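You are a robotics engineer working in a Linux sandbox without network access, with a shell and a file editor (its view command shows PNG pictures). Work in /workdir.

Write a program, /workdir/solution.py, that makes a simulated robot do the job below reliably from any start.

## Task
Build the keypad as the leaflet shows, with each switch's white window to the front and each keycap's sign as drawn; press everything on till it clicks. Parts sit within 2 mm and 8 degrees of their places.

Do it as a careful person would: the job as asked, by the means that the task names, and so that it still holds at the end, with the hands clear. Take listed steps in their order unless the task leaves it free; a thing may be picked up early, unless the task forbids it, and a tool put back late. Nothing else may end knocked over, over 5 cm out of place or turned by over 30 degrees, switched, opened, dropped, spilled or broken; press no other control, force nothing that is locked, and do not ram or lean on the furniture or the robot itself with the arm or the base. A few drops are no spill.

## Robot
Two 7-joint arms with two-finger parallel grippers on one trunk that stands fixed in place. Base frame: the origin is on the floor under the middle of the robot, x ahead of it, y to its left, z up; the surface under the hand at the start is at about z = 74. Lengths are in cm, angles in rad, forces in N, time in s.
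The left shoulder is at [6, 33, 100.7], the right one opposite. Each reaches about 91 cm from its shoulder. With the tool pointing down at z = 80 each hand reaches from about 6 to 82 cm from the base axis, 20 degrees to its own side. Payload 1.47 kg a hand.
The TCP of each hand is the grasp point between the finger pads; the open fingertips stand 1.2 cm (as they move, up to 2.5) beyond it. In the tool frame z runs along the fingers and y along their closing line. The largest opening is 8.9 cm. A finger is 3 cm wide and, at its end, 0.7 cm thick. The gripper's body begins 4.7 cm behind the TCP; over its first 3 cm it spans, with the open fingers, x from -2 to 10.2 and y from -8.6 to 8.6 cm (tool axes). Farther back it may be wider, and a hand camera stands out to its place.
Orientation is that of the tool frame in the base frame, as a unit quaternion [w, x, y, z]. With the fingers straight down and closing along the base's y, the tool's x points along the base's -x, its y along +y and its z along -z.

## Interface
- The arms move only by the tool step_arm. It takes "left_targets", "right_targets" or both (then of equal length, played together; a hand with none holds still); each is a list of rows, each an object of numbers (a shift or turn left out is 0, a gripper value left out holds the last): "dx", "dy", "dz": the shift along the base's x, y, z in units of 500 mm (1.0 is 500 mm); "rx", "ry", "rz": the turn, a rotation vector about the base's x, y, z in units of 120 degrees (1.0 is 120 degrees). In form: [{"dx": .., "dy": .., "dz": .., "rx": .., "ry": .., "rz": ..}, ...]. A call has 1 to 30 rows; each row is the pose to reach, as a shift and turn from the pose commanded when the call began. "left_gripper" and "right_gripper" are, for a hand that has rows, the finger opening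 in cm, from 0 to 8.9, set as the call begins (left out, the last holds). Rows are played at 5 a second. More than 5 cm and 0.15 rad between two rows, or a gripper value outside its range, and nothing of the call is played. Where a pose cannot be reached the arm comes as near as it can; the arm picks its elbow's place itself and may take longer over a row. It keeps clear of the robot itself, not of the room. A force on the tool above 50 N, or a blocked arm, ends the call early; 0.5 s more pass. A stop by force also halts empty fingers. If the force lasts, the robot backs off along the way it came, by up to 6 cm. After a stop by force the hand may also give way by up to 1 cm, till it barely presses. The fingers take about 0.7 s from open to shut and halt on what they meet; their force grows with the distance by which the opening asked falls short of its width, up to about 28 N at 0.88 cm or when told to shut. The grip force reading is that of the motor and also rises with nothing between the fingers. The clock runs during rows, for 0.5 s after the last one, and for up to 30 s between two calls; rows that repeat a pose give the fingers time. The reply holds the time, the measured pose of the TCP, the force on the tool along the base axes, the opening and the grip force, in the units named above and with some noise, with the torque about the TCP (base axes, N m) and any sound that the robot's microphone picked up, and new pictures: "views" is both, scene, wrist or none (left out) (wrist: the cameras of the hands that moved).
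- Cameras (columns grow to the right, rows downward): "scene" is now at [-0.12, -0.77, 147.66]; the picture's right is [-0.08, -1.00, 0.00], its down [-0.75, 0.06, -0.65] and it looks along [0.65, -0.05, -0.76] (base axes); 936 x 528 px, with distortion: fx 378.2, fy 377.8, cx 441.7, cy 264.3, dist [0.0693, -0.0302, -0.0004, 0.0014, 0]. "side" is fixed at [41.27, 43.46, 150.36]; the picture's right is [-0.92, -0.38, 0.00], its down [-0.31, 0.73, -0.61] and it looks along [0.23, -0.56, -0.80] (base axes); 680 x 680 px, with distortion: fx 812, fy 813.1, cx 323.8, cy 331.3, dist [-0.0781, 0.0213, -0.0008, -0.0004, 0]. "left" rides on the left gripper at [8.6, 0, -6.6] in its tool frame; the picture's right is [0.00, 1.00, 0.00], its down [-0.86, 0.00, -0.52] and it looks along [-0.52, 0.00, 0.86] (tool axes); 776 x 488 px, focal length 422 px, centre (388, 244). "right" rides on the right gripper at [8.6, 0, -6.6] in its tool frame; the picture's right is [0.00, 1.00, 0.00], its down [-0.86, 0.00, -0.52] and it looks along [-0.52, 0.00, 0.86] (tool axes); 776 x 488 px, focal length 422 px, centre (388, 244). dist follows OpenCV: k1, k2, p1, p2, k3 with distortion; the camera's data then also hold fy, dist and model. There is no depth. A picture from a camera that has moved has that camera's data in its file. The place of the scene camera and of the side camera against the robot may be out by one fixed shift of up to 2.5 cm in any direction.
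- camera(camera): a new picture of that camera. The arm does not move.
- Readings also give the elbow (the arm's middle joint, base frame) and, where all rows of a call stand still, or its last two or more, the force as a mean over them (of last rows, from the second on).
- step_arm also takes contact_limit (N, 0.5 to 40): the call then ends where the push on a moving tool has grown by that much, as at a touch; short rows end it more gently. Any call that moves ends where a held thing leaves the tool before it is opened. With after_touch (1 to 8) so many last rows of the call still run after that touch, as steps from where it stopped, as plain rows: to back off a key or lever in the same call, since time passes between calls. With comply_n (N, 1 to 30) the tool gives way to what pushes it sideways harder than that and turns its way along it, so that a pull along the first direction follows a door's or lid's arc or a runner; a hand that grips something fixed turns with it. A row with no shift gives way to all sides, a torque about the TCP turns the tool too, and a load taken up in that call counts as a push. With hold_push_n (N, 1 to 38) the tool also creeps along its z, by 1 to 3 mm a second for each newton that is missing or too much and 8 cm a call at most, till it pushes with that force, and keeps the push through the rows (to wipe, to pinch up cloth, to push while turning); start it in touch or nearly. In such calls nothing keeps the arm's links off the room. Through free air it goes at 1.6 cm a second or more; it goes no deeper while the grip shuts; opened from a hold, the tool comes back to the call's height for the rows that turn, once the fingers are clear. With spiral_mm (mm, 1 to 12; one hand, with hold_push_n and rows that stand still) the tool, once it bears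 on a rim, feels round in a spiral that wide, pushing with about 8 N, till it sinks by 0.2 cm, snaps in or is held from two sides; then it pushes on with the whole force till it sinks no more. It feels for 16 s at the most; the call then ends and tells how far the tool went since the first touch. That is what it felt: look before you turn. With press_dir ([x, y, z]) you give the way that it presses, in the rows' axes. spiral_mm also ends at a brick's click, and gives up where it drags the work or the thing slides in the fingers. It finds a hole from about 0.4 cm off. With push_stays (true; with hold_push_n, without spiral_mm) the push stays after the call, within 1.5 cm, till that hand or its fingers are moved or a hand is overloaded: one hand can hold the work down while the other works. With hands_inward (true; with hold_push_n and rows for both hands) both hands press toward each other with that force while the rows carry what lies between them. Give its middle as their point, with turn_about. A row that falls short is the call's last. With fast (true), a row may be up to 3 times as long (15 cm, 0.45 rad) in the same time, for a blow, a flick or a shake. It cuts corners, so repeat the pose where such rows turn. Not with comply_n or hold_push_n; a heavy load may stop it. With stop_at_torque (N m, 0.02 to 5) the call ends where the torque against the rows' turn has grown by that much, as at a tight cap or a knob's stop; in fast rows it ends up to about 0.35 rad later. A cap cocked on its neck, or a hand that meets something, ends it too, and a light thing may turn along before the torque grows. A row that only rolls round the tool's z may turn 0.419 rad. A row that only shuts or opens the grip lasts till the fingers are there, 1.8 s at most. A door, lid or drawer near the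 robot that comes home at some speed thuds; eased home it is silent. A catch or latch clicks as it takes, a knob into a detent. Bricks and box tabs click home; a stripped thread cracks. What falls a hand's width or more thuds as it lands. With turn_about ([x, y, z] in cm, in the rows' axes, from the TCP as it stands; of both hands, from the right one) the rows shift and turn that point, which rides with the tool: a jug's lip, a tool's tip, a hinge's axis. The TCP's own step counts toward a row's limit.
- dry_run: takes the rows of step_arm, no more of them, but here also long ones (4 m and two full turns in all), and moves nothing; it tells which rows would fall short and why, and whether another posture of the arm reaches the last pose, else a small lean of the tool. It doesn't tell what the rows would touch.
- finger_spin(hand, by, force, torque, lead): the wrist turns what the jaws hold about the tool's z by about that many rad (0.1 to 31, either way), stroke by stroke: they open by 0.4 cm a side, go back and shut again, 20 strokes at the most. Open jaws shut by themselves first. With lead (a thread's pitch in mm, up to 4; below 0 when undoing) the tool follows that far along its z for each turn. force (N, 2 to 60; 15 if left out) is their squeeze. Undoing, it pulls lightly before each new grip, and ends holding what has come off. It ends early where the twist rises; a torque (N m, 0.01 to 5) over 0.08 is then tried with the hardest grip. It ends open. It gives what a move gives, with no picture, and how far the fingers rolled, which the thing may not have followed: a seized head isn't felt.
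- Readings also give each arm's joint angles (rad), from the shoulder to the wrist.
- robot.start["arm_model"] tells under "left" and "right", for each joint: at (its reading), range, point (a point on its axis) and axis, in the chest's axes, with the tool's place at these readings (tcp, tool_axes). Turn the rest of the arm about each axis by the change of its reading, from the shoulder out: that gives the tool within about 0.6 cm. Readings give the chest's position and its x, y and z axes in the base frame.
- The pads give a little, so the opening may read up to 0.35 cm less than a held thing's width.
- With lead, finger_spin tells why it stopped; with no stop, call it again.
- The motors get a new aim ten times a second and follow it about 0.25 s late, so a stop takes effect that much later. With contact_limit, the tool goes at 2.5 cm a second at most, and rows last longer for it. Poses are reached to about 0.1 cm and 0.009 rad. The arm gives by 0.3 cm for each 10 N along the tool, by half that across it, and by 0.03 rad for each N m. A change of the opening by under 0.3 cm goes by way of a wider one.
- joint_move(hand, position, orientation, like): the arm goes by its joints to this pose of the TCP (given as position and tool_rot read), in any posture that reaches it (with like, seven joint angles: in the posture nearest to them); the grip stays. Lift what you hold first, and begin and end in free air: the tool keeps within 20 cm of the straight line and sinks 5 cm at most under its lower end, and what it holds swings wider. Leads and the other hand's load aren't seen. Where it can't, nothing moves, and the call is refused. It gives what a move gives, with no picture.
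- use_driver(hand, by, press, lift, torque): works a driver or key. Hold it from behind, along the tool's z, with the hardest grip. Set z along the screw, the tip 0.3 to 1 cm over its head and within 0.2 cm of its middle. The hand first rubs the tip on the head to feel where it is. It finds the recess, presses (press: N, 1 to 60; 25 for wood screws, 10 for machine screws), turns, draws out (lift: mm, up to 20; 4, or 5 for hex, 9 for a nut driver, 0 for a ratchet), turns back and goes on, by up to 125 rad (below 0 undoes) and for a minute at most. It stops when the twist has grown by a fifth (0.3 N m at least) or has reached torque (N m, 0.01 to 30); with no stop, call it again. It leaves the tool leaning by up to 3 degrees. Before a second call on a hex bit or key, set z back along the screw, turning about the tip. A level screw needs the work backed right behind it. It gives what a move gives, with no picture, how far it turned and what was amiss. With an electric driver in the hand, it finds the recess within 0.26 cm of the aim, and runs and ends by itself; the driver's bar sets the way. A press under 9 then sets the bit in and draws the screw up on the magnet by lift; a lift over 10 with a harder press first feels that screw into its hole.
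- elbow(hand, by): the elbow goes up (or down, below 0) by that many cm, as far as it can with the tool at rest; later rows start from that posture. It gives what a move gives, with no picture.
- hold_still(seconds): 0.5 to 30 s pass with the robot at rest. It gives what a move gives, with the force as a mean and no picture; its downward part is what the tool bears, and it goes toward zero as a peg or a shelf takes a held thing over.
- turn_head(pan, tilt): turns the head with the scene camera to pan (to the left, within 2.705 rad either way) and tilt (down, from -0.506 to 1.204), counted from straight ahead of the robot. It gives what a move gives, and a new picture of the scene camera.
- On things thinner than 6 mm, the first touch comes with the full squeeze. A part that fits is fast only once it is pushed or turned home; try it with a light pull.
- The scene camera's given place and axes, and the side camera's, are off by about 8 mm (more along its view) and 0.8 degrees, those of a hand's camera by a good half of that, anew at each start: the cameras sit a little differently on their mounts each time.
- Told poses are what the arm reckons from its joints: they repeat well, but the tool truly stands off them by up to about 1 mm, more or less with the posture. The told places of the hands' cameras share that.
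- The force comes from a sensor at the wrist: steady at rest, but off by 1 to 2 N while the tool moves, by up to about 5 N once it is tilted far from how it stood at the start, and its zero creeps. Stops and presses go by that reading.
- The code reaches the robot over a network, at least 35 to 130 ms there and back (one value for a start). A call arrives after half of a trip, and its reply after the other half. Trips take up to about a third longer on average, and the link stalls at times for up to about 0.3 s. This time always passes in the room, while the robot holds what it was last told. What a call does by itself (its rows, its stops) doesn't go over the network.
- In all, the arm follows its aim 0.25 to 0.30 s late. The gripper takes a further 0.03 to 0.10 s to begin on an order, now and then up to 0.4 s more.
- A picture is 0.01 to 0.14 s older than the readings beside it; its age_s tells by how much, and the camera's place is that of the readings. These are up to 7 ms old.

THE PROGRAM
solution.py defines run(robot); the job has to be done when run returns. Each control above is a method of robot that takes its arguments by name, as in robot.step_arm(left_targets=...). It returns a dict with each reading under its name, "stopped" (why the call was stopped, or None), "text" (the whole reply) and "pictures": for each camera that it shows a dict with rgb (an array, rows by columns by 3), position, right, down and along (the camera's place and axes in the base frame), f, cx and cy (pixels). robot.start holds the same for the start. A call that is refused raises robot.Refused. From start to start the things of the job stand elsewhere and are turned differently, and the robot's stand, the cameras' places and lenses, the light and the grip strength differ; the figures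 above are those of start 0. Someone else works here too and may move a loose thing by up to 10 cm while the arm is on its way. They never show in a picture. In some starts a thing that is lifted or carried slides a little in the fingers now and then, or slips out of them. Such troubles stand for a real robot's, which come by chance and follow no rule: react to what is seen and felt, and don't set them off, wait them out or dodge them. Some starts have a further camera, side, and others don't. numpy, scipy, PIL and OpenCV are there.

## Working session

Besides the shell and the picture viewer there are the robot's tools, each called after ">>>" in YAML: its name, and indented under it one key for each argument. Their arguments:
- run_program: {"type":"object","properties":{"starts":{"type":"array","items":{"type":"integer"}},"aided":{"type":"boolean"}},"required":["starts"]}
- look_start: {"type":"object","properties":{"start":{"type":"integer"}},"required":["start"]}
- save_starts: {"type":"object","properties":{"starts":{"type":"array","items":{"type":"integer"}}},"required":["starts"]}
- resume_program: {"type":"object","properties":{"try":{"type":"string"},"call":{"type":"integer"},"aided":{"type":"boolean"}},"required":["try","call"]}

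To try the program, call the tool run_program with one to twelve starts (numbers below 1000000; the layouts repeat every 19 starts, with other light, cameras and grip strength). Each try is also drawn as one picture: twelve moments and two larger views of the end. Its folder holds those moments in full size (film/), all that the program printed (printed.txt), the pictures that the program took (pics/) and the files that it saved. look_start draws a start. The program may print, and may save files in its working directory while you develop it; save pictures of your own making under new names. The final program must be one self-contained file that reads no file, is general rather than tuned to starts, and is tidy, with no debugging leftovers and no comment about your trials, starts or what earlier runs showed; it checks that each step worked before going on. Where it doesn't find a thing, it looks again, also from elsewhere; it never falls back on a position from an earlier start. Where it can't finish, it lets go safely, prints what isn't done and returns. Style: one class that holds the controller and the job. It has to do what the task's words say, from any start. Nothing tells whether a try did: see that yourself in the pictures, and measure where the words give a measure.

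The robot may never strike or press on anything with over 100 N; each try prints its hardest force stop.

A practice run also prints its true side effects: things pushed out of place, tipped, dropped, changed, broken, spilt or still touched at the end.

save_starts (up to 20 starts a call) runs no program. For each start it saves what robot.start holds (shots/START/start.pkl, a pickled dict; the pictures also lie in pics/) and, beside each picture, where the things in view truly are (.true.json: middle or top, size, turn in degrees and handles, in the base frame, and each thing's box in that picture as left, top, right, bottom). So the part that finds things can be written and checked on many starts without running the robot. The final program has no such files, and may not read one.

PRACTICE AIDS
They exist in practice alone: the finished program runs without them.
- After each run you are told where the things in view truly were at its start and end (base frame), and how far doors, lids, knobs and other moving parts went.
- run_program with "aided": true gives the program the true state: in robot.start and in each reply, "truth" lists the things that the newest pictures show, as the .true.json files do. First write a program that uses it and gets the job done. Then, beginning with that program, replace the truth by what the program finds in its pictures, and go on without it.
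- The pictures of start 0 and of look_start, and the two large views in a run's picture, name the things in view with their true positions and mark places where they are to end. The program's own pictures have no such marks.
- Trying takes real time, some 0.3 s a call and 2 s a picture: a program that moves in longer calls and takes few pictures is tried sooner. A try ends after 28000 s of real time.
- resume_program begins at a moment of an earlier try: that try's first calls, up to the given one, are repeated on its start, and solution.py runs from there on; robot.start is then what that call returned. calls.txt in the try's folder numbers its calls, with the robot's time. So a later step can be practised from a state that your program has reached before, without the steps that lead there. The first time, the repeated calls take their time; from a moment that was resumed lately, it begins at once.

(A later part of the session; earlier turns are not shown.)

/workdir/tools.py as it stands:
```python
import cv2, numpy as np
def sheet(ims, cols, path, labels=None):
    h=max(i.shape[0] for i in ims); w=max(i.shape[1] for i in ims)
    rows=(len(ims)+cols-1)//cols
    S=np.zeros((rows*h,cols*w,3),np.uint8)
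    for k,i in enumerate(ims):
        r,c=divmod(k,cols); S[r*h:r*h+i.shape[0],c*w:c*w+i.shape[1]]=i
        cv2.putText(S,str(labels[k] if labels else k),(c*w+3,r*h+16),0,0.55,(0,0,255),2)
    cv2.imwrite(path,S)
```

View /workdir/v/a.png

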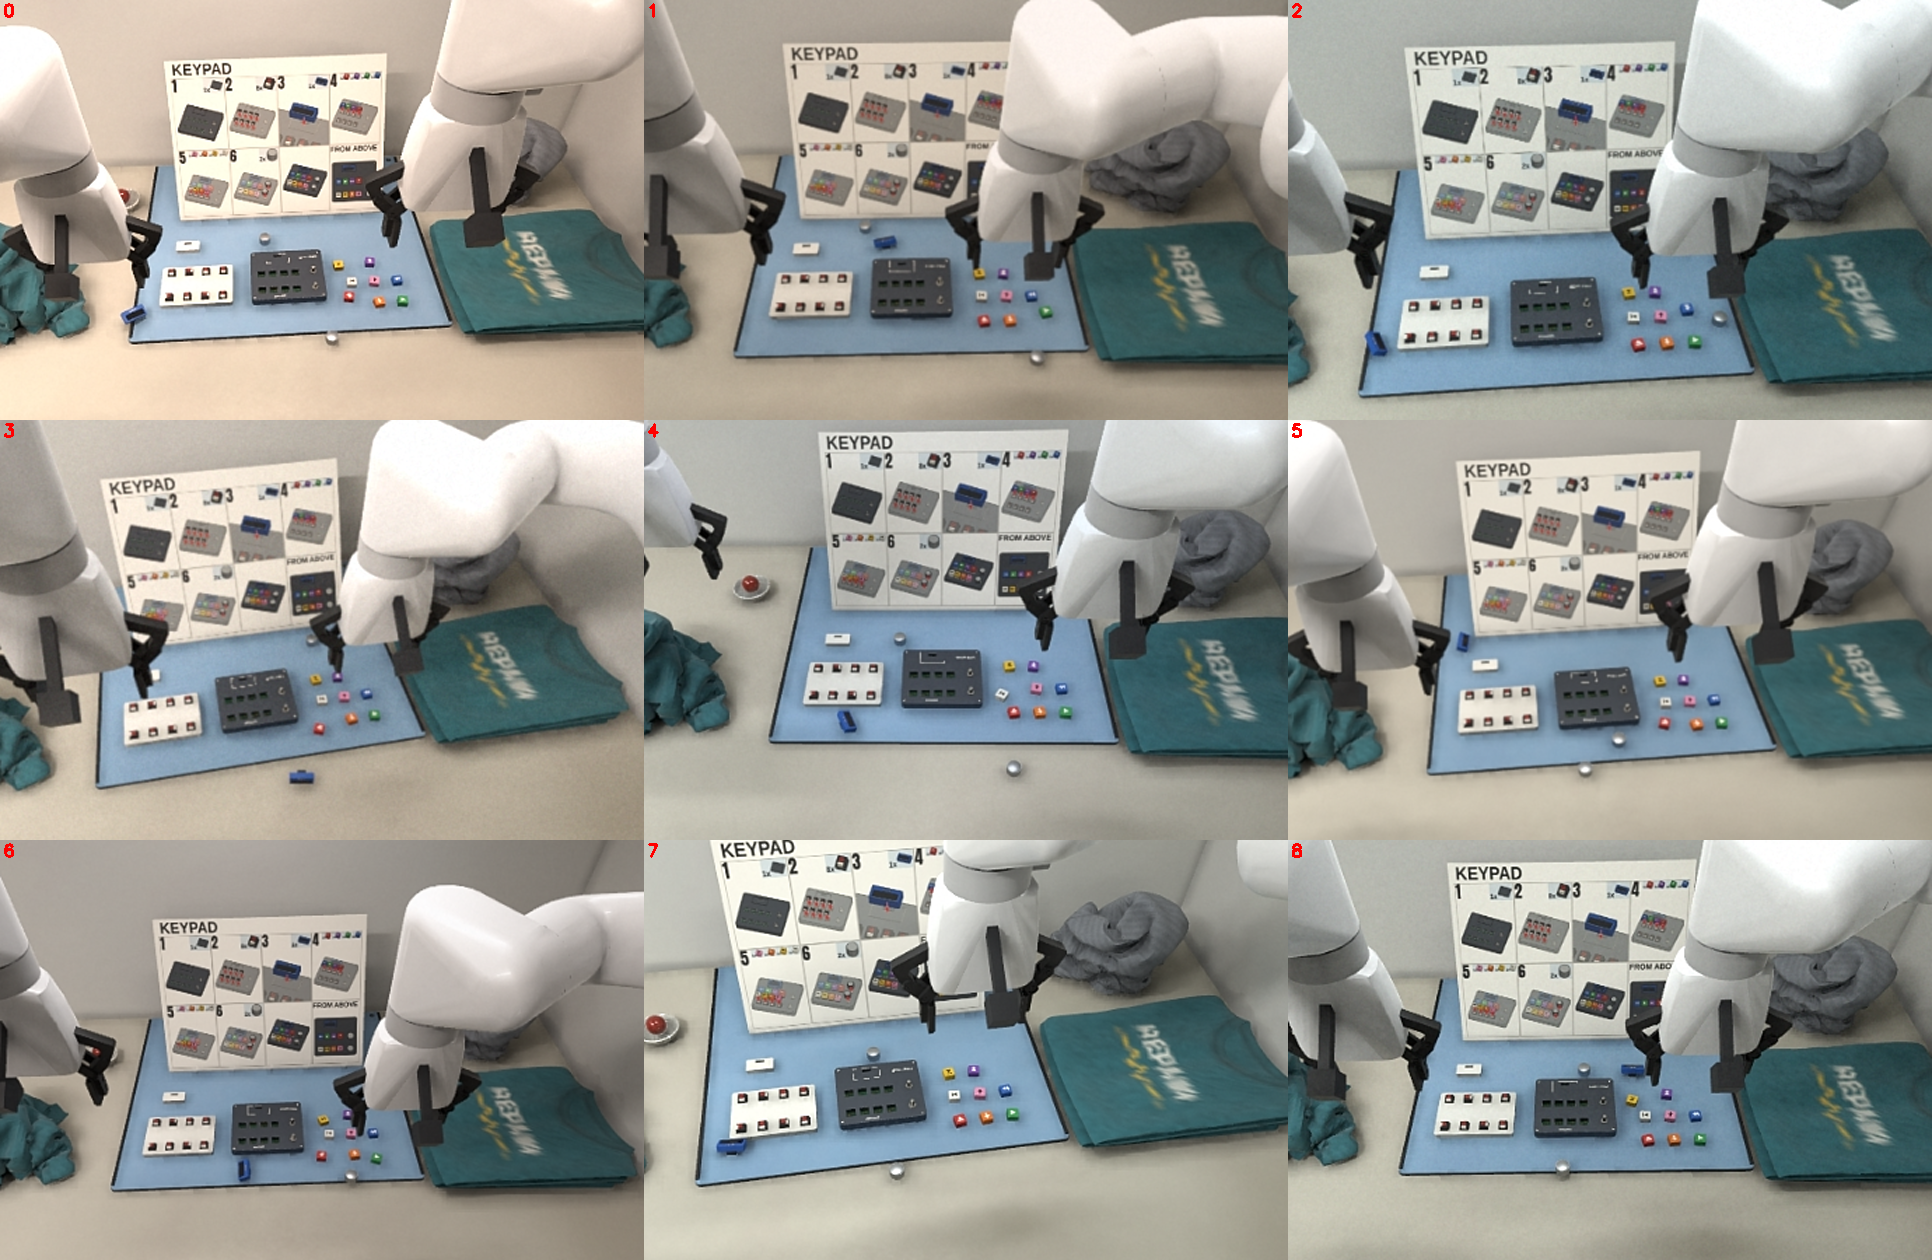

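View /workdir/v/b.png

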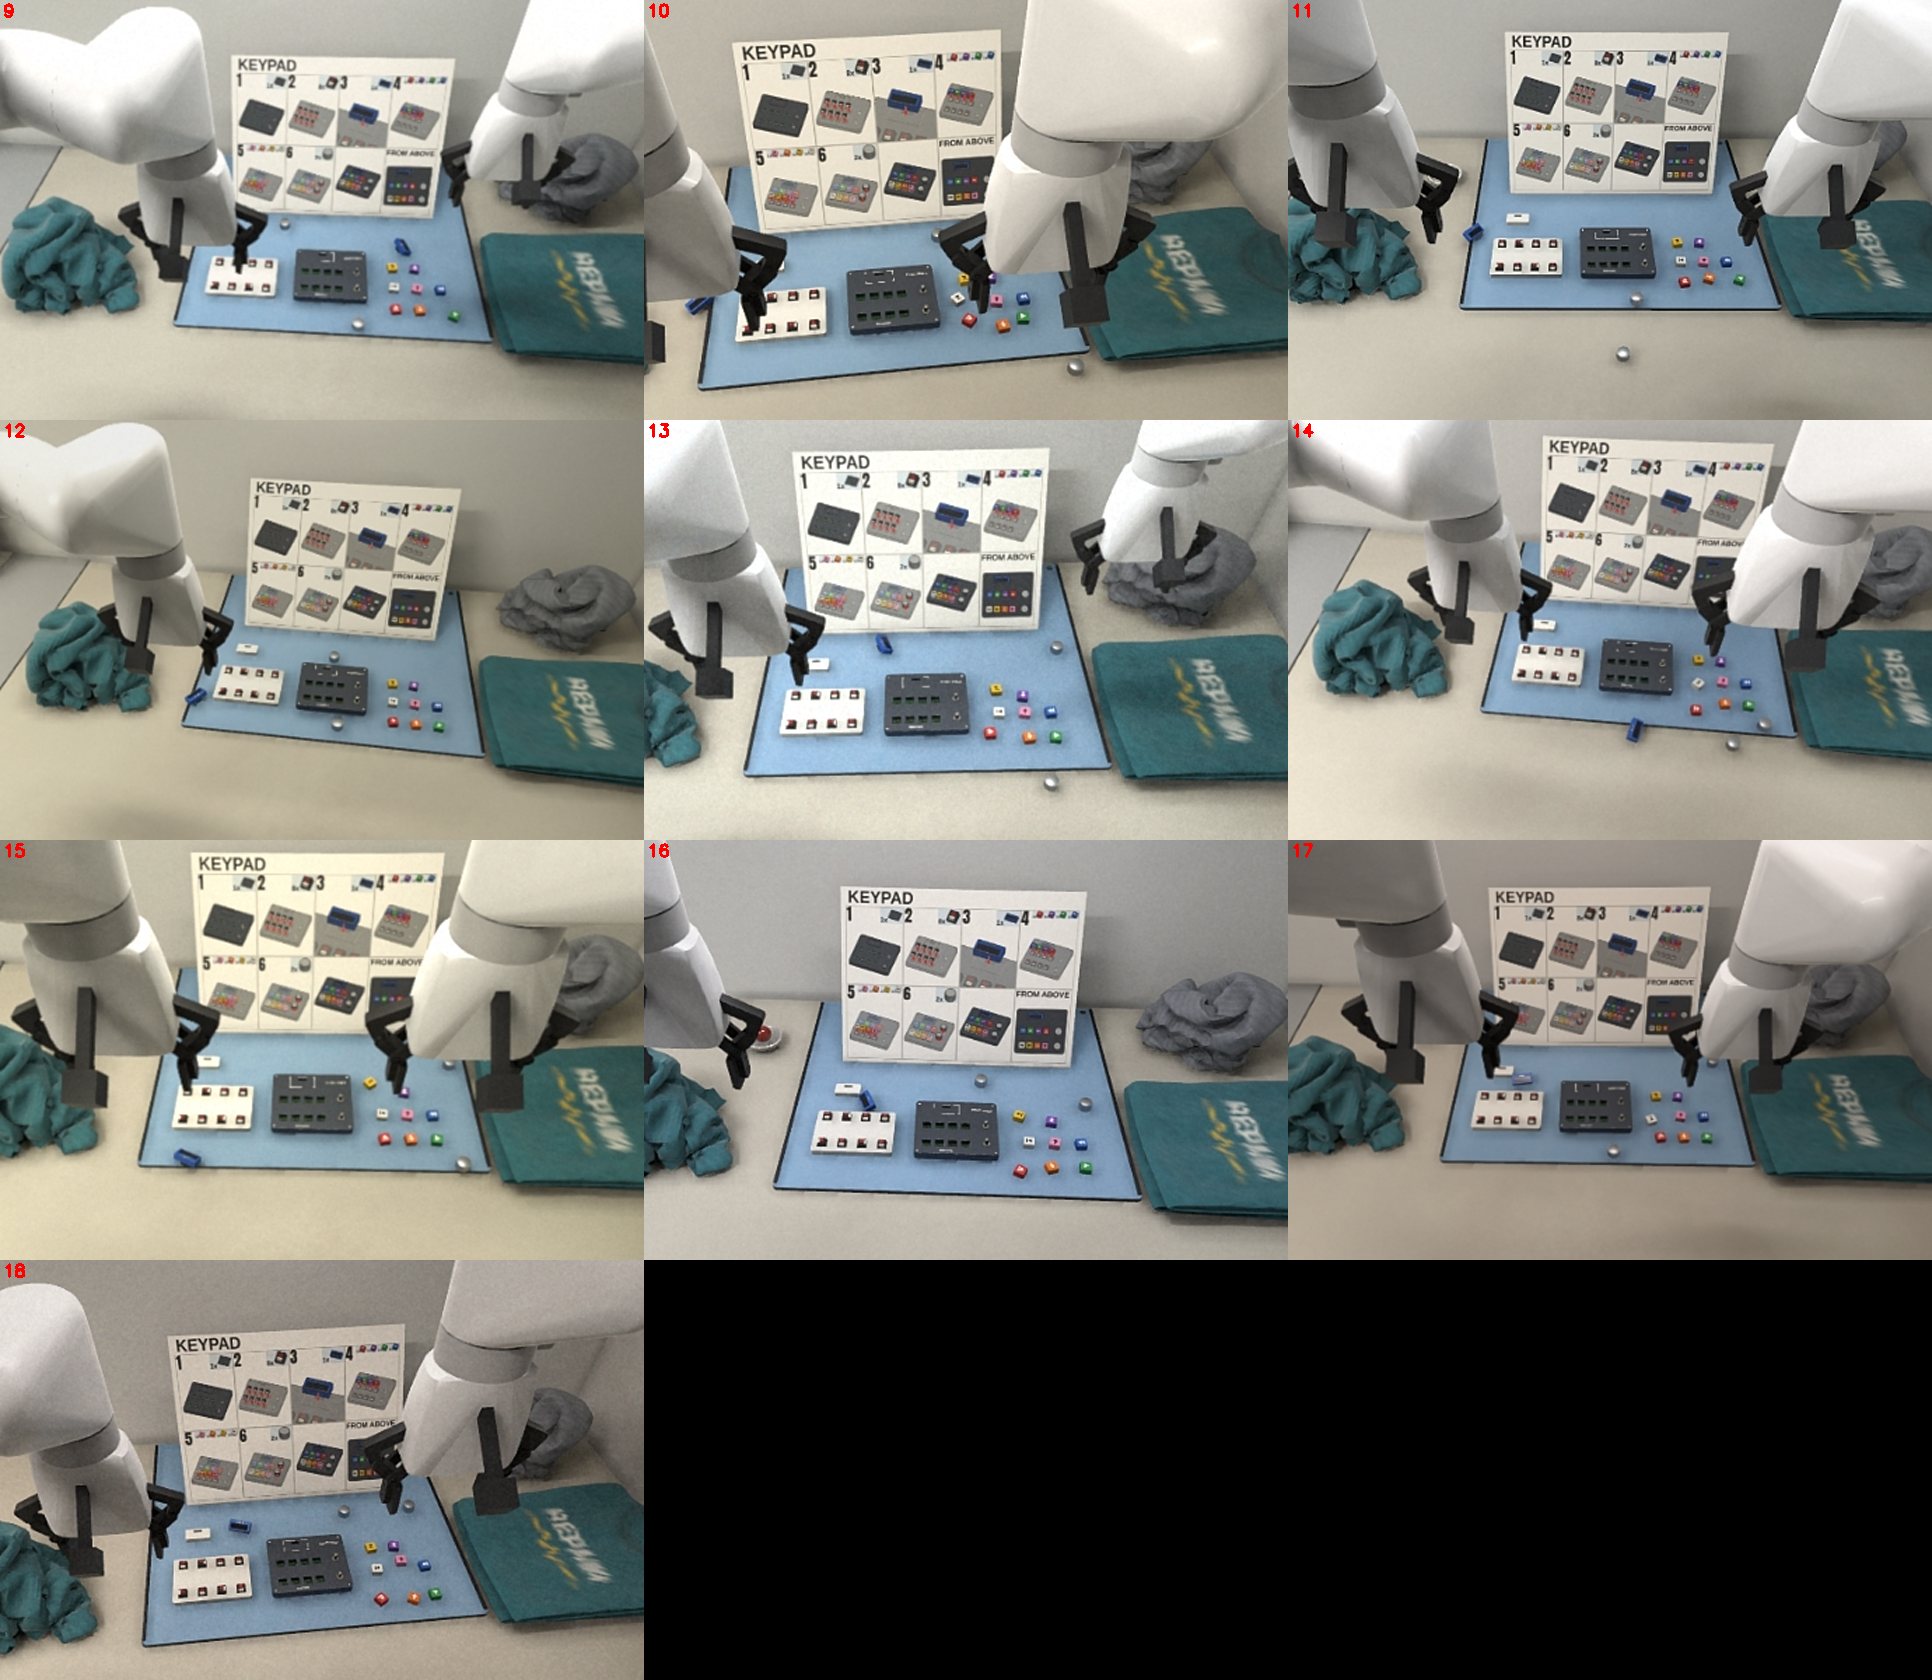

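```bash
cd /workdir; python3 -c "
import json,glob,pickle
for i in range(19):
    seen={}
    for f in sorted(glob.glob(f'shots/{i}/pics/*.true.json')):
        for t in json.load(open(f))['things']:
            seen[(t['name'],tuple(t['centre']))]=t
    s=pickle.load(open(f'shots/{i}/start.pkl','rb'))
    sw=[t['centre'] for k,t in sorted(seen.items()) if k[0]=='key switch']
    sc=[t for k,t in seen.items() if k[0]=='blue screen'][0]
    print(i,'sw0',sw[0],len(sw),'screen',sc['centre'],sc['yaw'],sc['tilt'],sc['foot_top_z'],'L',s['left_position'],'R',s['right_position'], s['chest position'])
    print('     ',[(k[0][:3],t['centre'][:2],t['yaw'],t['tilt']) for k,t in sorted(seen.items()) if 'keycap' in k[0]])
"
```

```text
0 sw0 [60.7, 3.9, 75.8] 8 screen [57.3, 19.5, 75.7] -52.0 33 [74.1, 77.3] L [43.28, 16.36, 100.87] R [40.31, -22.52, 108.83] [0.0, 0.0, 100.69]
      [('blu', [62.7, -28.2], -86.0, 0), ('gre', [57.7, -28.2], -98.0, 0), ('ora', [57.7, -24.0], -83.0, 0), ('pur', [67.7, -24.0], -10.0, 0), ('red', [59.3, -18.8], -12.0, 0), ('whi', [62.7, -19.8], -95.0, 0), ('yel', [67.2, -17.9], 4.0, 0)]
1 sw0 [55.7, 13.9, 75.8] 8 screen [70.4, 6.8, 75.3] 104.0 26 [74.1, 76.5] L [40.82, 21.83, 105.99] R [45.04, -10.97, 99.95] [-0.0, -0.0, 100.69]
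      [('blu', [57.7, -18.2], -86.0, 0), ('gre', [54.3, -20.1], -79.0, 0), ('ora', [52.7, -14.0], -83.0, 0), ('pur', [62.7, -14.0], -10.0, 0), ('red', [52.7, -9.8], -80.0, 0), ('whi', [57.7, -9.8], -95.0, 0), ('yel', [62.7, -9.8], -174.0, 0)]
2 sw0 [55.7, 8.9, 75.8] 8 screen [55.1, 23.5, 75.5] 25.0 40 [74.2, 76.8] L [41.44, 20.49, 105.55] R [43.44, -15.94, 101.37] [-0.0, -0.01, 100.71]
      [('blu', [58.9, -23.3], 4.0, 0), ('gre', [52.7, -23.2], -98.0, 0), ('ora', [52.7, -19.0], -83.0, 0), ('pur', [62.7, -19.0], -10.0, 0), ('red', [52.7, -14.8], -80.0, 0), ('whi', [57.7, -14.8], -95.0, 0), ('yel', [62.7, -14.8], -174.0, 0)]
3 sw0 [55.7, 3.9, 75.8] 8 screen [43.0, -12.9, 75.0] -101.0 90 [74.0, 76.0] L [37.67, 10.69, 108.67] R [45.17, -22.09, 99.57] [-0.01, -0.01, 100.71]
      [('blu', [57.7, -28.2], -86.0, 0), ('gre', [52.7, -28.2], -98.0, 0), ('ora', [52.7, -24.0], -83.0, 0), ('pur', [62.7, -24.0], -10.0, 0), ('red', [51.6, -17.9], -25.0, 0), ('whi', [57.7, -19.8], -95.0, 0), ('yel', [62.7, -19.8], -174.0, 0)]
4 sw0 [55.7, 8.9, 75.8] 8 screen [50.5, 12.6, 75.3] 25.0 26 [74.1, 76.5] L [57.85, 32.4, 100.88] R [42.21, -18.9, 104.01] [0.0, -0.02, 100.71]
      [('blu', [57.7, -23.2], -86.0, 0), ('gre', [52.7, -23.2], -98.0, 0), ('ora', [52.7, -19.0], -83.0, 0), ('pur', [62.7, -19.0], -10.0, 0), ('red', [52.7, -14.8], -80.0, 0), ('whi', [56.3, -13.1], -121.0, 0), ('yel', [62.7, -14.8], -174.0, 0)]
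5 sw0 [55.7, -1.1, 75.8] 8 screen [75.4, 10.3, 75.3] -4.0 26 [74.1, 76.5] L [43.88, 14.54, 99.47] R [40.15, -23.06, 106.49] [-0.03, 0.0, 100.71]
      [('blu', [57.7, -33.2], -86.0, 0), ('gre', [52.7, -33.2], -98.0, 0), ('ora', [52.7, -29.0], -83.0, 0), ('pur', [62.7, -29.0], -10.0, 0), ('red', [53.4, -23.8], -111.0, 0), ('whi', [57.7, -24.8], -95.0, 0), ('yel', [62.7, -24.8], -174.0, 0)]
6 sw0 [60.7, 13.9, 75.8] 8 screen [54.8, 6.3, 75.3] -178.0 26 [74.1, 76.5] L [44.67, 26.26, 106.21] R [43.74, -15.1, 99.95] [-0.01, -0.01, 100.7]
      [('blu', [62.7, -18.2], -86.0, 0), ('gre', [56.6, -17.9], -112.0, 0), ('ora', [57.7, -14.0], -83.0, 0), ('pur', [67.7, -14.0], -10.0, 0), ('red', [57.6, -7.9], 82.0, 0), ('whi', [62.7, -9.8], -95.0, 0), ('yel', [66.4, -9.0], -71.0, 0)]
7 sw0 [55.7, 8.9, 75.8] 8 screen [52.8, 19.9, 75.3] 84.0 26 [74.1, 76.5] L [43.64, 26.22, 106.79] R [44.35, -13.35, 105.08] [0.01, 0.01, 100.69]
      [('blu', [57.7, -23.2], -86.0, 0), ('gre', [52.7, -23.2], -98.0, 0), ('ora', [52.7, -19.0], -83.0, 0), ('pur', [62.7, -19.0], -10.0, 0), ('red', [52.7, -14.8], -80.0, 0), ('whi', [57.7, -14.8], -95.0, 0), ('yel', [62.7, -14.8], -174.0, 0)]
8 sw0 [55.7, 8.9, 75.8] 8 screen [68.4, -13.5, 75.3] 87.0 26 [74.1, 76.5] L [41.92, 19.64, 102.1] R [43.11, -16.74, 101.12] [0.01, 0.01, 100.69]
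      [('blu', [57.7, -23.2], -86.0, 0), ('gre', [52.7, -23.2], -98.0, 0), ('ora', [52.7, -19.0], -83.0, 0), ('pur', [62.7, -19.0], -10.0, 0), ('red', [52.7, -14.8], -80.0, 0), ('whi', [57.7, -14.8], -95.0, 0), ('yel', [61.3, -12.9], -19.0, 0)]
9 sw0 [60.7, 8.9, 75.8] 8 screen [73.1, -17.0, 75.3] 19.0 26 [74.1, 76.5] L [43.92, 14.53, 101.8] R [61.12, -24.67, 99.02] [0.0, -0.02, 100.72]
      [('blu', [62.7, -23.2], -86.0, 0), ('gre', [56.9, -24.9], 153.0, 0), ('ora', [57.7, -19.0], -83.0, 0), ('pur', [67.7, -19.0], -10.0, 0), ('red', [57.7, -14.8], -80.0, 0), ('whi', [62.7, -14.8], -95.0, 0), ('yel', [67.7, -14.8], -174.0, 0)]
10 sw0 [60.7, 8.9, 75.8] 8 screen [67.9, 26.3, 75.0] -61.0 22 [73.4, 76.6] L [36.32, 14.63, 108.47] R [36.43, -14.19, 107.92] [0.01, 0.01, 100.69]
      [('blu', [62.7, -23.2], -86.0, 0), ('gre', [58.9, -22.3], -96.0, 0), ('ora', [57.7, -19.0], -83.0, 0), ('pur', [67.7, -19.0], -10.0, 0), ('red', [59.4, -14.2], 139.0, 0), ('whi', [63.7, -13.1], 29.0, 0), ('yel', [67.7, -14.8], -174.0, 0)]
11 sw0 [65.7, 3.9, 75.8] 8 screen [74.8, 19.4, 75.6] -34.0 34 [74.1, 77.2] L [41.4, 20.68, 108.6] R [48.31, -25.79, 101.53] [-0.01, 0.0, 100.69]
      [('blu', [67.7, -28.2], -86.0, 0), ('gre', [63.3, -29.7], 62.0, 0), ('ora', [63.6, -24.3], -23.0, 0), ('pur', [72.7, -24.0], -10.0, 0), ('red', [62.7, -19.8], -80.0, 0), ('whi', [67.7, -19.8], -95.0, 0), ('yel', [72.7, -19.8], -174.0, 0)]
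12 sw0 [65.7, 13.9, 75.8] 8 screen [63.9, 28.4, 75.4] 143.0 11 [74.4, 76.5] L [47.81, 23.97, 101.34] R [29.87, -50.05, 99.61] [-0.0, 0.02, 100.71]
      [('blu', [67.7, -18.2], -86.0, 0), ('gre', [62.7, -18.2], -98.0, 0), ('ora', [62.7, -14.0], -83.0, 0), ('pur', [72.7, -14.0], -10.0, 0), ('red', [62.7, -9.8], -80.0, 0), ('whi', [67.7, -9.8], -95.0, 0), ('yel', [72.7, -9.8], -174.0, 0)]
13 sw0 [55.7, 8.9, 75.8] 8 screen [73.6, 4.4, 75.3] 19.0 26 [74.1, 76.5] L [43.42, 16.07, 101.81] R [59.97, -29.29, 99.86] [0.02, 0.02, 100.71]
      [('blu', [57.7, -23.2], -86.0, 0), ('gre', [52.7, -23.2], -98.0, 0), ('ora', [52.7, -19.0], -83.0, 0), ('pur', [61.2, -19.1], 170.0, 0), ('red', [53.7, -13.0], -176.0, 0), ('whi', [57.7, -14.8], -95.0, 0), ('yel', [62.7, -14.8], -174.0, 0)]
14 sw0 [55.7, 8.9, 75.8] 8 screen [45.6, -3.1, 74.8] -13.0 19 [73.3, 76.2] L [42.48, 18.33, 101.72] R [36.68, -13.66, 107.68] [-0.01, 0.01, 100.7]
      [('blu', [57.7, -23.2], -86.0, 0), ('gre', [52.7, -23.2], -98.0, 0), ('ora', [52.7, -19.0], -83.0, 0), ('pur', [62.7, -19.0], -10.0, 0), ('red', [50.8, -13.9], -175.0, 0), ('whi', [56.8, -14.5], -38.0, 0), ('yel', [62.7, -14.8], -174.0, 0)]
15 sw0 [55.7, 8.9, 75.8] 8 screen [48.1, 16.9, 75.3] 65.0 26 [74.1, 76.5] L [36.17, 15.05, 108.96] R [36.43, -14.44, 108.73] [-0.0, -0.02, 100.68]
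      [('blu', [57.7, -23.2], -86.0, 0), ('gre', [52.7, -23.2], -98.0, 0), ('ora', [52.7, -19.0], -83.0, 0), ('pur', [62.7, -19.0], -10.0, 0), ('red', [52.7, -14.8], -80.0, 0), ('whi', [57.7, -14.8], -95.0, 0), ('yel', [64.7, -13.3], -54.0, 0)]
16 sw0 [65.7, 8.9, 75.8] 8 screen [76.1, 12.2, 75.3] -157.0 26 [74.1, 76.5] L [45.85, 25.38, 107.28] R [36.19, -59.22, 99.18] [-0.0, -0.01, 100.71]
      [('blu', [67.7, -23.2], -86.0, 0), ('gre', [62.7, -23.2], -98.0, 0), ('ora', [62.5, -17.9], -72.0, 0), ('pur', [72.7, -19.0], -10.0, 0), ('red', [61.5, -13.0], 151.0, 0), ('whi', [67.7, -14.8], -95.0, 0), ('yel', [73.8, -13.7], -112.0, 0)]
17 sw0 [55.7, 8.9, 75.8] 8 screen [66.9, 11.8, 75.3] -81.0 26 [74.1, 76.5] L [36.42, 14.42, 109.51] R [42.25, -18.82, 102.36] [0.01, 0.02, 100.7]
      [('blu', [57.7, -23.2], -86.0, 0), ('gre', [52.7, -23.2], -98.0, 0), ('ora', [52.7, -19.0], -83.0, 0), ('pur', [62.7, -19.0], -10.0, 0), ('red', [52.7, -14.8], -80.0, 0), ('whi', [56.7, -13.4], -160.0, 0), ('yel', [62.7, -14.8], -174.0, 0)]
18 sw0 [55.7, -1.1, 75.8] 8 screen [70.4, -1.8, 75.3] -110.0 26 [74.1, 76.5] L [44.54, 12.54, 101.11] R [40.51, -22.25, 109.71] [-0.01, 0.01, 100.71]
      [('blu', [57.7, -33.2], -86.0, 0), ('gre', [51.6, -33.2], -178.0, 0), ('ora', [51.1, -29.5], 58.0, 0), ('pur', [62.7, -29.0], -10.0, 0), ('red', [51.5, -24.1], 123.0, 0), ('whi', [57.7, -24.8], -95.0, 0), ('yel', [62.7, -24.8], -174.0, 0)]
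```

>>> look_start:
  start: 17

```text
t: 0.0
left_position: [36.42, 14.42, 109.51]
left_tool_rot: [0.0, -0.001, 1.0, 0.0]
left_force: [0.0, 0.0, 0.0]
left_moment: [0.0, 0.0, 0.0]
left_gripper_width: 8.89
left_grasp_force: 0.1
left_joint angles: [1.068, -0.45, -0.398, 2.068, -0.169, 1.494, -2.421]
left_elbow: [3.68, 41.31, 129.2]
right_position: [42.25, -18.82, 102.36]
right_tool_rot: [0.0, -0.001, 1.0, 0.0]
right_force: [0.0, 0.0, 0.0]
right_moment: [0.0, 0.0, 0.0]
right_gripper_width: 8.89
right_grasp_force: 0.1
right_joint angles: [1.417, -0.504, -0.86, 2.169, -0.386, 1.335, -2.426]
right_elbow: [8.2, -44.61, 127.99]
chest position: [0.01, 0.02, 100.7]
chest axes: [[1.0, 0.0004, 0.0], [-0.0004, 1.0, 0.0], [0.0, 0.0, 1.0]]
head pan, tilt: [0.045, 0.894]
pictures: runs/002_start17/pics/000_scene.png, runs/002_start17/pics/000_right.png, runs/002_start17/pics/000_left.png, runs/002_start17/pics/000_side.png
```

```bash
cd /workdir; cat > lib.py <<'E'
import numpy as np, pickle, math
from scipy.spatial.transform import Rotation as Rot
DOWN=np.array([[-1.,0,0],[0,1,0],[0,0,-1]])
def rz(a): return Rot.from_euler('z',a,degrees=True).as_matrix()
def ry(a): return Rot.from_euler('y',a,degrees=True).as_matrix()
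def rx(a): return Rot.from_euler('x',a,degrees=True).as_matrix()
def q2R(q): return Rot.from_quat([q[1],q[2],q[3],q[0]]).as_matrix()
def R2q(R):
    q=Rot.from_matrix(R).as_quat(); return [float(q[3]),float(q[0]),float(q[1]),float(q[2])]
class B:
    def __init__(s,robot):
        s.r=robot; s.last=robot.start; s.n=0; s.shots=[]
    def pose(s,h): return np.array(s.last[h+'_position'],float), q2R(s.last[h+'_tool_rot'])
    def rows(s,h,p,R,step=4.0,astep=0.13,hold=0):
        p0,R0=s.pose(h); d=np.array(p,float)-p0; w=Rot.from_matrix(R@R0.T).as_rotvec()
        n=max(1,int(math.ceil(max(np.linalg.norm(d)/step,np.linalg.norm(w)/astep))))
        out=[]
        for i in list(range(1,n+1))+[n]*hold:
            a=d*i/n/50; b=w*i/n/math.radians(120)
            out.append(dict(dx=float(a[0]),dy=float(a[1]),dz=float(a[2]),rx=float(b[0]),ry=float(b[1]),rz=float(b[2])))
        return out
    def move(s,h,p,R=None,grip=None,step=4.0,astep=0.13,hold=1,**kw):
        if R is None: R=s.pose(h)[1]
        while True:
            rows=s.rows(h,p,R,step,astep,hold)
            a={h+'_targets':rows[:30]}
            if grip is not None: a[h+'_gripper']=grip
            s.last=s.r.step_arm(**a,**kw)
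            if len(rows)<=30 or s.last['stopped']: break
        if s.last['stopped']: print('STOP',s.last['stopped'])
        return s.last
    def shot(s,cam,tag=''):
        r=s.r.camera(camera=cam)
        p=r['pictures'][cam]
        d=dict(p); d['cam']=cam; d['tag']=tag; d['read']={k:v for k,v in s.last.items() if k not in('pictures','text')}
        s.shots.append(d); return d
    def save(s): pickle.dump(s.shots,open('shots.pkl','wb'))
E
cat > solution.py <<'E'
import sys,os
sys.path.insert(0,'/workdir')
from lib import *
def run(robot):
    print(os.getcwd(), [m for m in dir(robot) if not m.startswith('_')])
    b=B(robot)
    b.move('left',[36,30,105],DOWN)
    print(b.last['text'])
    # leaflet
    b.move('right',[50,-5,102],ry(-35)@DOWN); b.shot('right','leaf')
    print(b.last['text'])
    b.move('right',[62,-12,92],ry(-35)@DOWN); b.shot('right','leaf')
    b.move('right',[62,0,100],ry(-35)@DOWN); b.shot('right','leaf')
    b.move('right',[62,-12,100],ry(-35)@DOWN); b.shot('right','leaf')
    b.move('right',[66,-14,86],ry(-35)@DOWN); b.shot('right','leaf')
    b.move('right',[56,-4,83],DOWN); b.shot('right','body')
    print(b.last['text'])
    b.move('right',[56,-19,83],DOWN); b.shot('right','caps')
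    b.move('right',[56,-4,92],ry(25)@DOWN); b.shot('right','body')
    b.move('right',[56,-19,88],ry(25)@DOWN); b.shot('right','caps')
    b.move('right',[40,-30,105],DOWN)
    b.move('left',[56,13,83],DOWN); b.shot('left','sw')
    b.move('left',[65,12,81],DOWN); b.shot('left','scr')
    b.move('left',[65,12,81],rz(-60)@DOWN); b.shot('left','scr')
    print(b.last['text'])
    b.move('left',[65,12,81],rz(60)@DOWN); b.shot('left','scr')
    print(b.last['text'])
    r=robot.camera(camera='left'); print(r.keys(), r['text'])
    b.save()
E
```

```text
(no output)
```

>>> run_program:
  starts: [17]

```text
start 17: the program ran to its end; ended at 32 s after 29 calls; force stops 0; side effects: none; picture: runs/003_start17/film.png
truly, at the start (base frame, cm): key switch middle [61.7, 18.5, 75.8], turned -90.0 degrees; key switch middle [61.7, 15.3, 75.8], turned 0.0 degrees; key switch middle [61.7, 12.1, 75.8], turned -90.0 degrees; key switch middle [61.7, 8.9, 75.8], turned -90.0 degrees; key switch middle [55.7, 18.5, 75.8], turned -180.0 degrees; key switch middle [55.7, 15.3, 75.8], turned -90.0 degrees; key switch middle [55.7, 12.1, 75.8], turned 0.0 degrees; key switch middle [55.7, 8.9, 75.8], turned -90.0 degrees; blue screen middle [66.9, 11.8, 75.3], turned -81.0 degrees; blue keycap middle [57.7, -23.2, 75.2], turned -86.0 degrees; green keycap middle [52.7, -23.2, 75.2], turned -98.0 degrees; purple keycap middle [62.7, -19.0, 75.2], turned -10.0 degrees; red keycap middle [52.7, -14.8, 75.2], turned -80.0 degrees; white keycap middle [56.7, -13.4, 75.2], turned -160.0 degrees; yellow keycap middle [62.7, -14.8, 75.2], turned -174.0 degrees; orange keycap middle [52.7, -19.0, 75.2], turned -83.0 degrees
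truly, at the end (base frame, cm): key switch middle [61.7, 18.5, 75.8], turned -90.0 degrees; key switch middle [61.7, 15.3, 75.8], turned 0.0 degrees; key switch middle [61.7, 12.1, 75.8], turned -90.0 degrees; key switch middle [61.7, 8.9, 75.8], turned -90.0 degrees; key switch middle [55.7, 18.5, 75.8], turned -180.0 degrees; key switch middle [55.7, 15.3, 75.8], turned -90.0 degrees; key switch middle [55.7, 12.1, 75.8], turned 0.0 degrees; key switch middle [55.7, 8.9, 75.8], turned -90.0 degrees; blue screen middle [66.9, 11.8, 75.3], turned -81.0 degrees; blue keycap middle [57.7, -23.2, 75.2], turned -86.0 degrees; green keycap middle [52.7, -23.2, 75.2], turned -98.0 degrees; purple keycap middle [62.7, -19.0, 75.2], turned -10.0 degrees; red keycap middle [52.7, -14.8, 75.2], turned -80.0 degrees; white keycap middle [56.7, -13.4, 75.2], turned -160.0 degrees; yellow keycap middle [62.7, -14.8, 75.2], turned -174.0 degrees; orange keycap middle [52.7, -19.0, 75.2], turned -83.0 degrees
ent: [-0.04, -0.04, 0.0]
left_gripper_width: 8.89
left_grasp_force: 0.0
left_joint angles: [0.888, -0.756, -0.548, 2.332, -0.367, 1.494, -2.641]
left_elbow: [-2.49, 47.8, 125.11]
right_position: [56.03, -3.91, 83.06]
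right_tool_rot: [0.0, -0.001, 1.0, -0.002]
right_force: [-0.1, -0.1, -0.2]
right_moment: [0.02, -0.02, 0.0]
right_gripper_width: 8.89
right_grasp_force: 0.1
right_joint angles: [0.744, 0.529, -0.251, 1.745, 0.159, 0.89, -2.717]
right_elbow: [21.0, -21.02, 123.41]
right joints allow a turn about the tool's z of: [6.283, -0.349]
chest position: [0.01, 0.02, 100.7]
chest axes: [[1.0, 0.0001, 0.0], [-0.0001, 1.0, 0.0], [0.0, 0.0, 1.0]]
head pan, tilt: [0.045, 0.894]
t: 27.9
left_position: [65.05, 12.05, 81.1]
left_tool_rot: [0.002, 0.416, 0.909, -0.004]
left_force: [-0.7, -0.3, -0.3]
left_moment: [0.01, -0.09, 0.01]
left_gripper_width: 8.89
left_grasp_force: 0.0
left_joint angles: [-0.475, 1.422, 1.539, 1.419, -1.415, 1.553, -3.058]
left_elbow: [34.19, 41.6, 104.79]
left hand out of reach, approached as far as the arm can: row 8 (row 8: joint 7 at its end (1 is at the shoulder); short by 0.0 cm and 0.07 rad)
right_position: [40.03, -29.98, 105.0]
right_tool_rot: [0.0, 0.0, 1.0, -0.002]
right_force: [0.2, -0.4, 0.0]
right_moment: [0.06, 0.03, 0.0]
right_gripper_width: 8.89
right_grasp_force: 0.1
right_joint angles: [0.49, -0.499, -0.316, 2.246, -0.155, 1.377, -2.899]
right_elbow: [-1.72, -38.99, 128.79]
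left joints allow a turn about the tool's z of: [0.0, -6.283]
chest position: [0.01, 0.02, 100.7]
chest axes: [[1.0, 0.0003, 0.0], [-0.0003, 1.0, 0.0001], [0.0, -0.0001, 1.0]]
head pan, tilt: [0.045, 0.894]
t: 31.9
left_position: [64.97, 11.98, 81.01]
left_tool_rot: [-0.002, -0.499, 0.867, 0.0]
left_force: [0.0, 0.0, 0.0]
left_moment: [0.0, 0.0, 0.0]
left_gripper_width: 8.89
left_grasp_force: 0.1
left_joint angles: [-0.464, 1.356, 1.463, 1.417, -1.337, 1.497, -1.164]
left_elbow: [34.01, 41.21, 106.39]
right_position: [40.01, -30.01, 105.01]
right_tool_rot: [0.0, 0.001, 1.0, -0.002]
right_force: [0.0, -0.1, -0.1]
right_moment: [0.02, 0.01, 0.01]
right_gripper_width: 8.89
right_grasp_force: 0.2
right_joint angles: [0.49, -0.499, -0.316, 2.246, -0.155, 1.377, -2.899]
right_elbow: [-1.72, -38.99, 128.79]
left joints allow a turn about the tool's z of: [1.745, -4.363]
chest position: [0.01, 0.02, 100.7]
chest axes: [[1.0, 0.0, 0.0], [0.0, 1.0, 0.0], [0.0, 0.0, 1.0]]
head pan, tilt: [0.045, 0.894]
dict_keys(['stopped', 'text', 'taken', 'pictures']) taken
```

```bash
cd /workdir; ls -R runs/003_start17; cat runs/003_start17/calls.txt | cut -c1-200 | head -8; head -24 runs/003_start17/printed.txt; python3 -c "
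from tools import *
import pickle
S=pickle.load(open('runs/003_start17/shots.pkl','rb'))
ims=[cv2.rotate(s['rgb'][:,:,::-1].copy(),cv2.ROTATE_180) for s in S]
sheet(ims[:4],2,'v/a.png'); sheet(ims[4:],3,'v/b.png')
"
```

```text
runs/003_start17:
calls.txt
film
film.png
pics
printed.txt
shots.pkl
solution.py

runs/003_start17/film:
00_0s.png
01_6s.png
02_6s.png
03_11s.png
04_11s.png
05_17s.png
06_17s.png
07_24s.png
08_24s.png
09_32s.png
10_32s.png
11_32s.png

runs/003_start17/pics:
000_left.json
000_left.png
000_right.json
000_right.png
000_scene.json
000_scene.png
000_side.json
000_side.png
003_right.json
003_right.png
006_right.json
006_right.png
008_right.json
008_right.png
010_right.json
010_right.png
013_right.json
013_right.png
015_right.json
015_right.png
017_right.json
017_right.png
020_right.json
020_right.png
022_right.json
022_right.png
026_left.json
026_left.png
028_left.json
028_left.png
030_left.json
030_left.png
033_left.json
033_left.png
034_left.json
034_left.png
1 1.8 s step_arm
2 3.7 s step_arm
3 3.7 s camera
4 5.6 s step_arm
5 5.6 s camera
6 7.3 s step_arm
7 7.4 s camera
8 9.0 s step_arm
/workdir/runs/003_start17 ['Refused', 'start']
t: 1.8
left_position: [35.98, 30.0, 104.95]
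left_tool_rot: [0.0, -0.001, 1.0, 0.0]
left_force: [-0.2, 0.2, 0.0]
left_moment: [-0.04, -0.03, 0.01]
left_gripper_width: 8.89
left_grasp_force: 0.0
left_joint angles: [0.888, -0.756, -0.55, 2.332, -0.367, 1.492, -2.642]
left_elbow: [-2.49, 47.8, 125.11]
right_position: [42.25, -18.81, 102.36]
right_tool_rot: [0.0, -0.001, 1.0, 0.0]
right_force: [0.0, -0.3, -0.3]
right_moment: [0.04, 0.0, 0.0]
right_gripper_width: 8.89
right_grasp_force: 0.1
right_joint angles: [1.417, -0.503, -0.86, 2.169, -0.386, 1.335, -2.426]
right_elbow: [8.2, -44.61, 127.99]
left joints allow a turn about the tool's z of: [1.571, -6.283]
chest position: [0.01, 0.02, 100.7]
chest axes: [[1.0, 0.0001, 0.0], [-0.0001, 1.0, 0.0], [0.0, 0.0, 1.0]]
head pan, tilt: [0.045, 0.894]
t: 3.7
left_position: [36.0, 29.98, 104.97]
```

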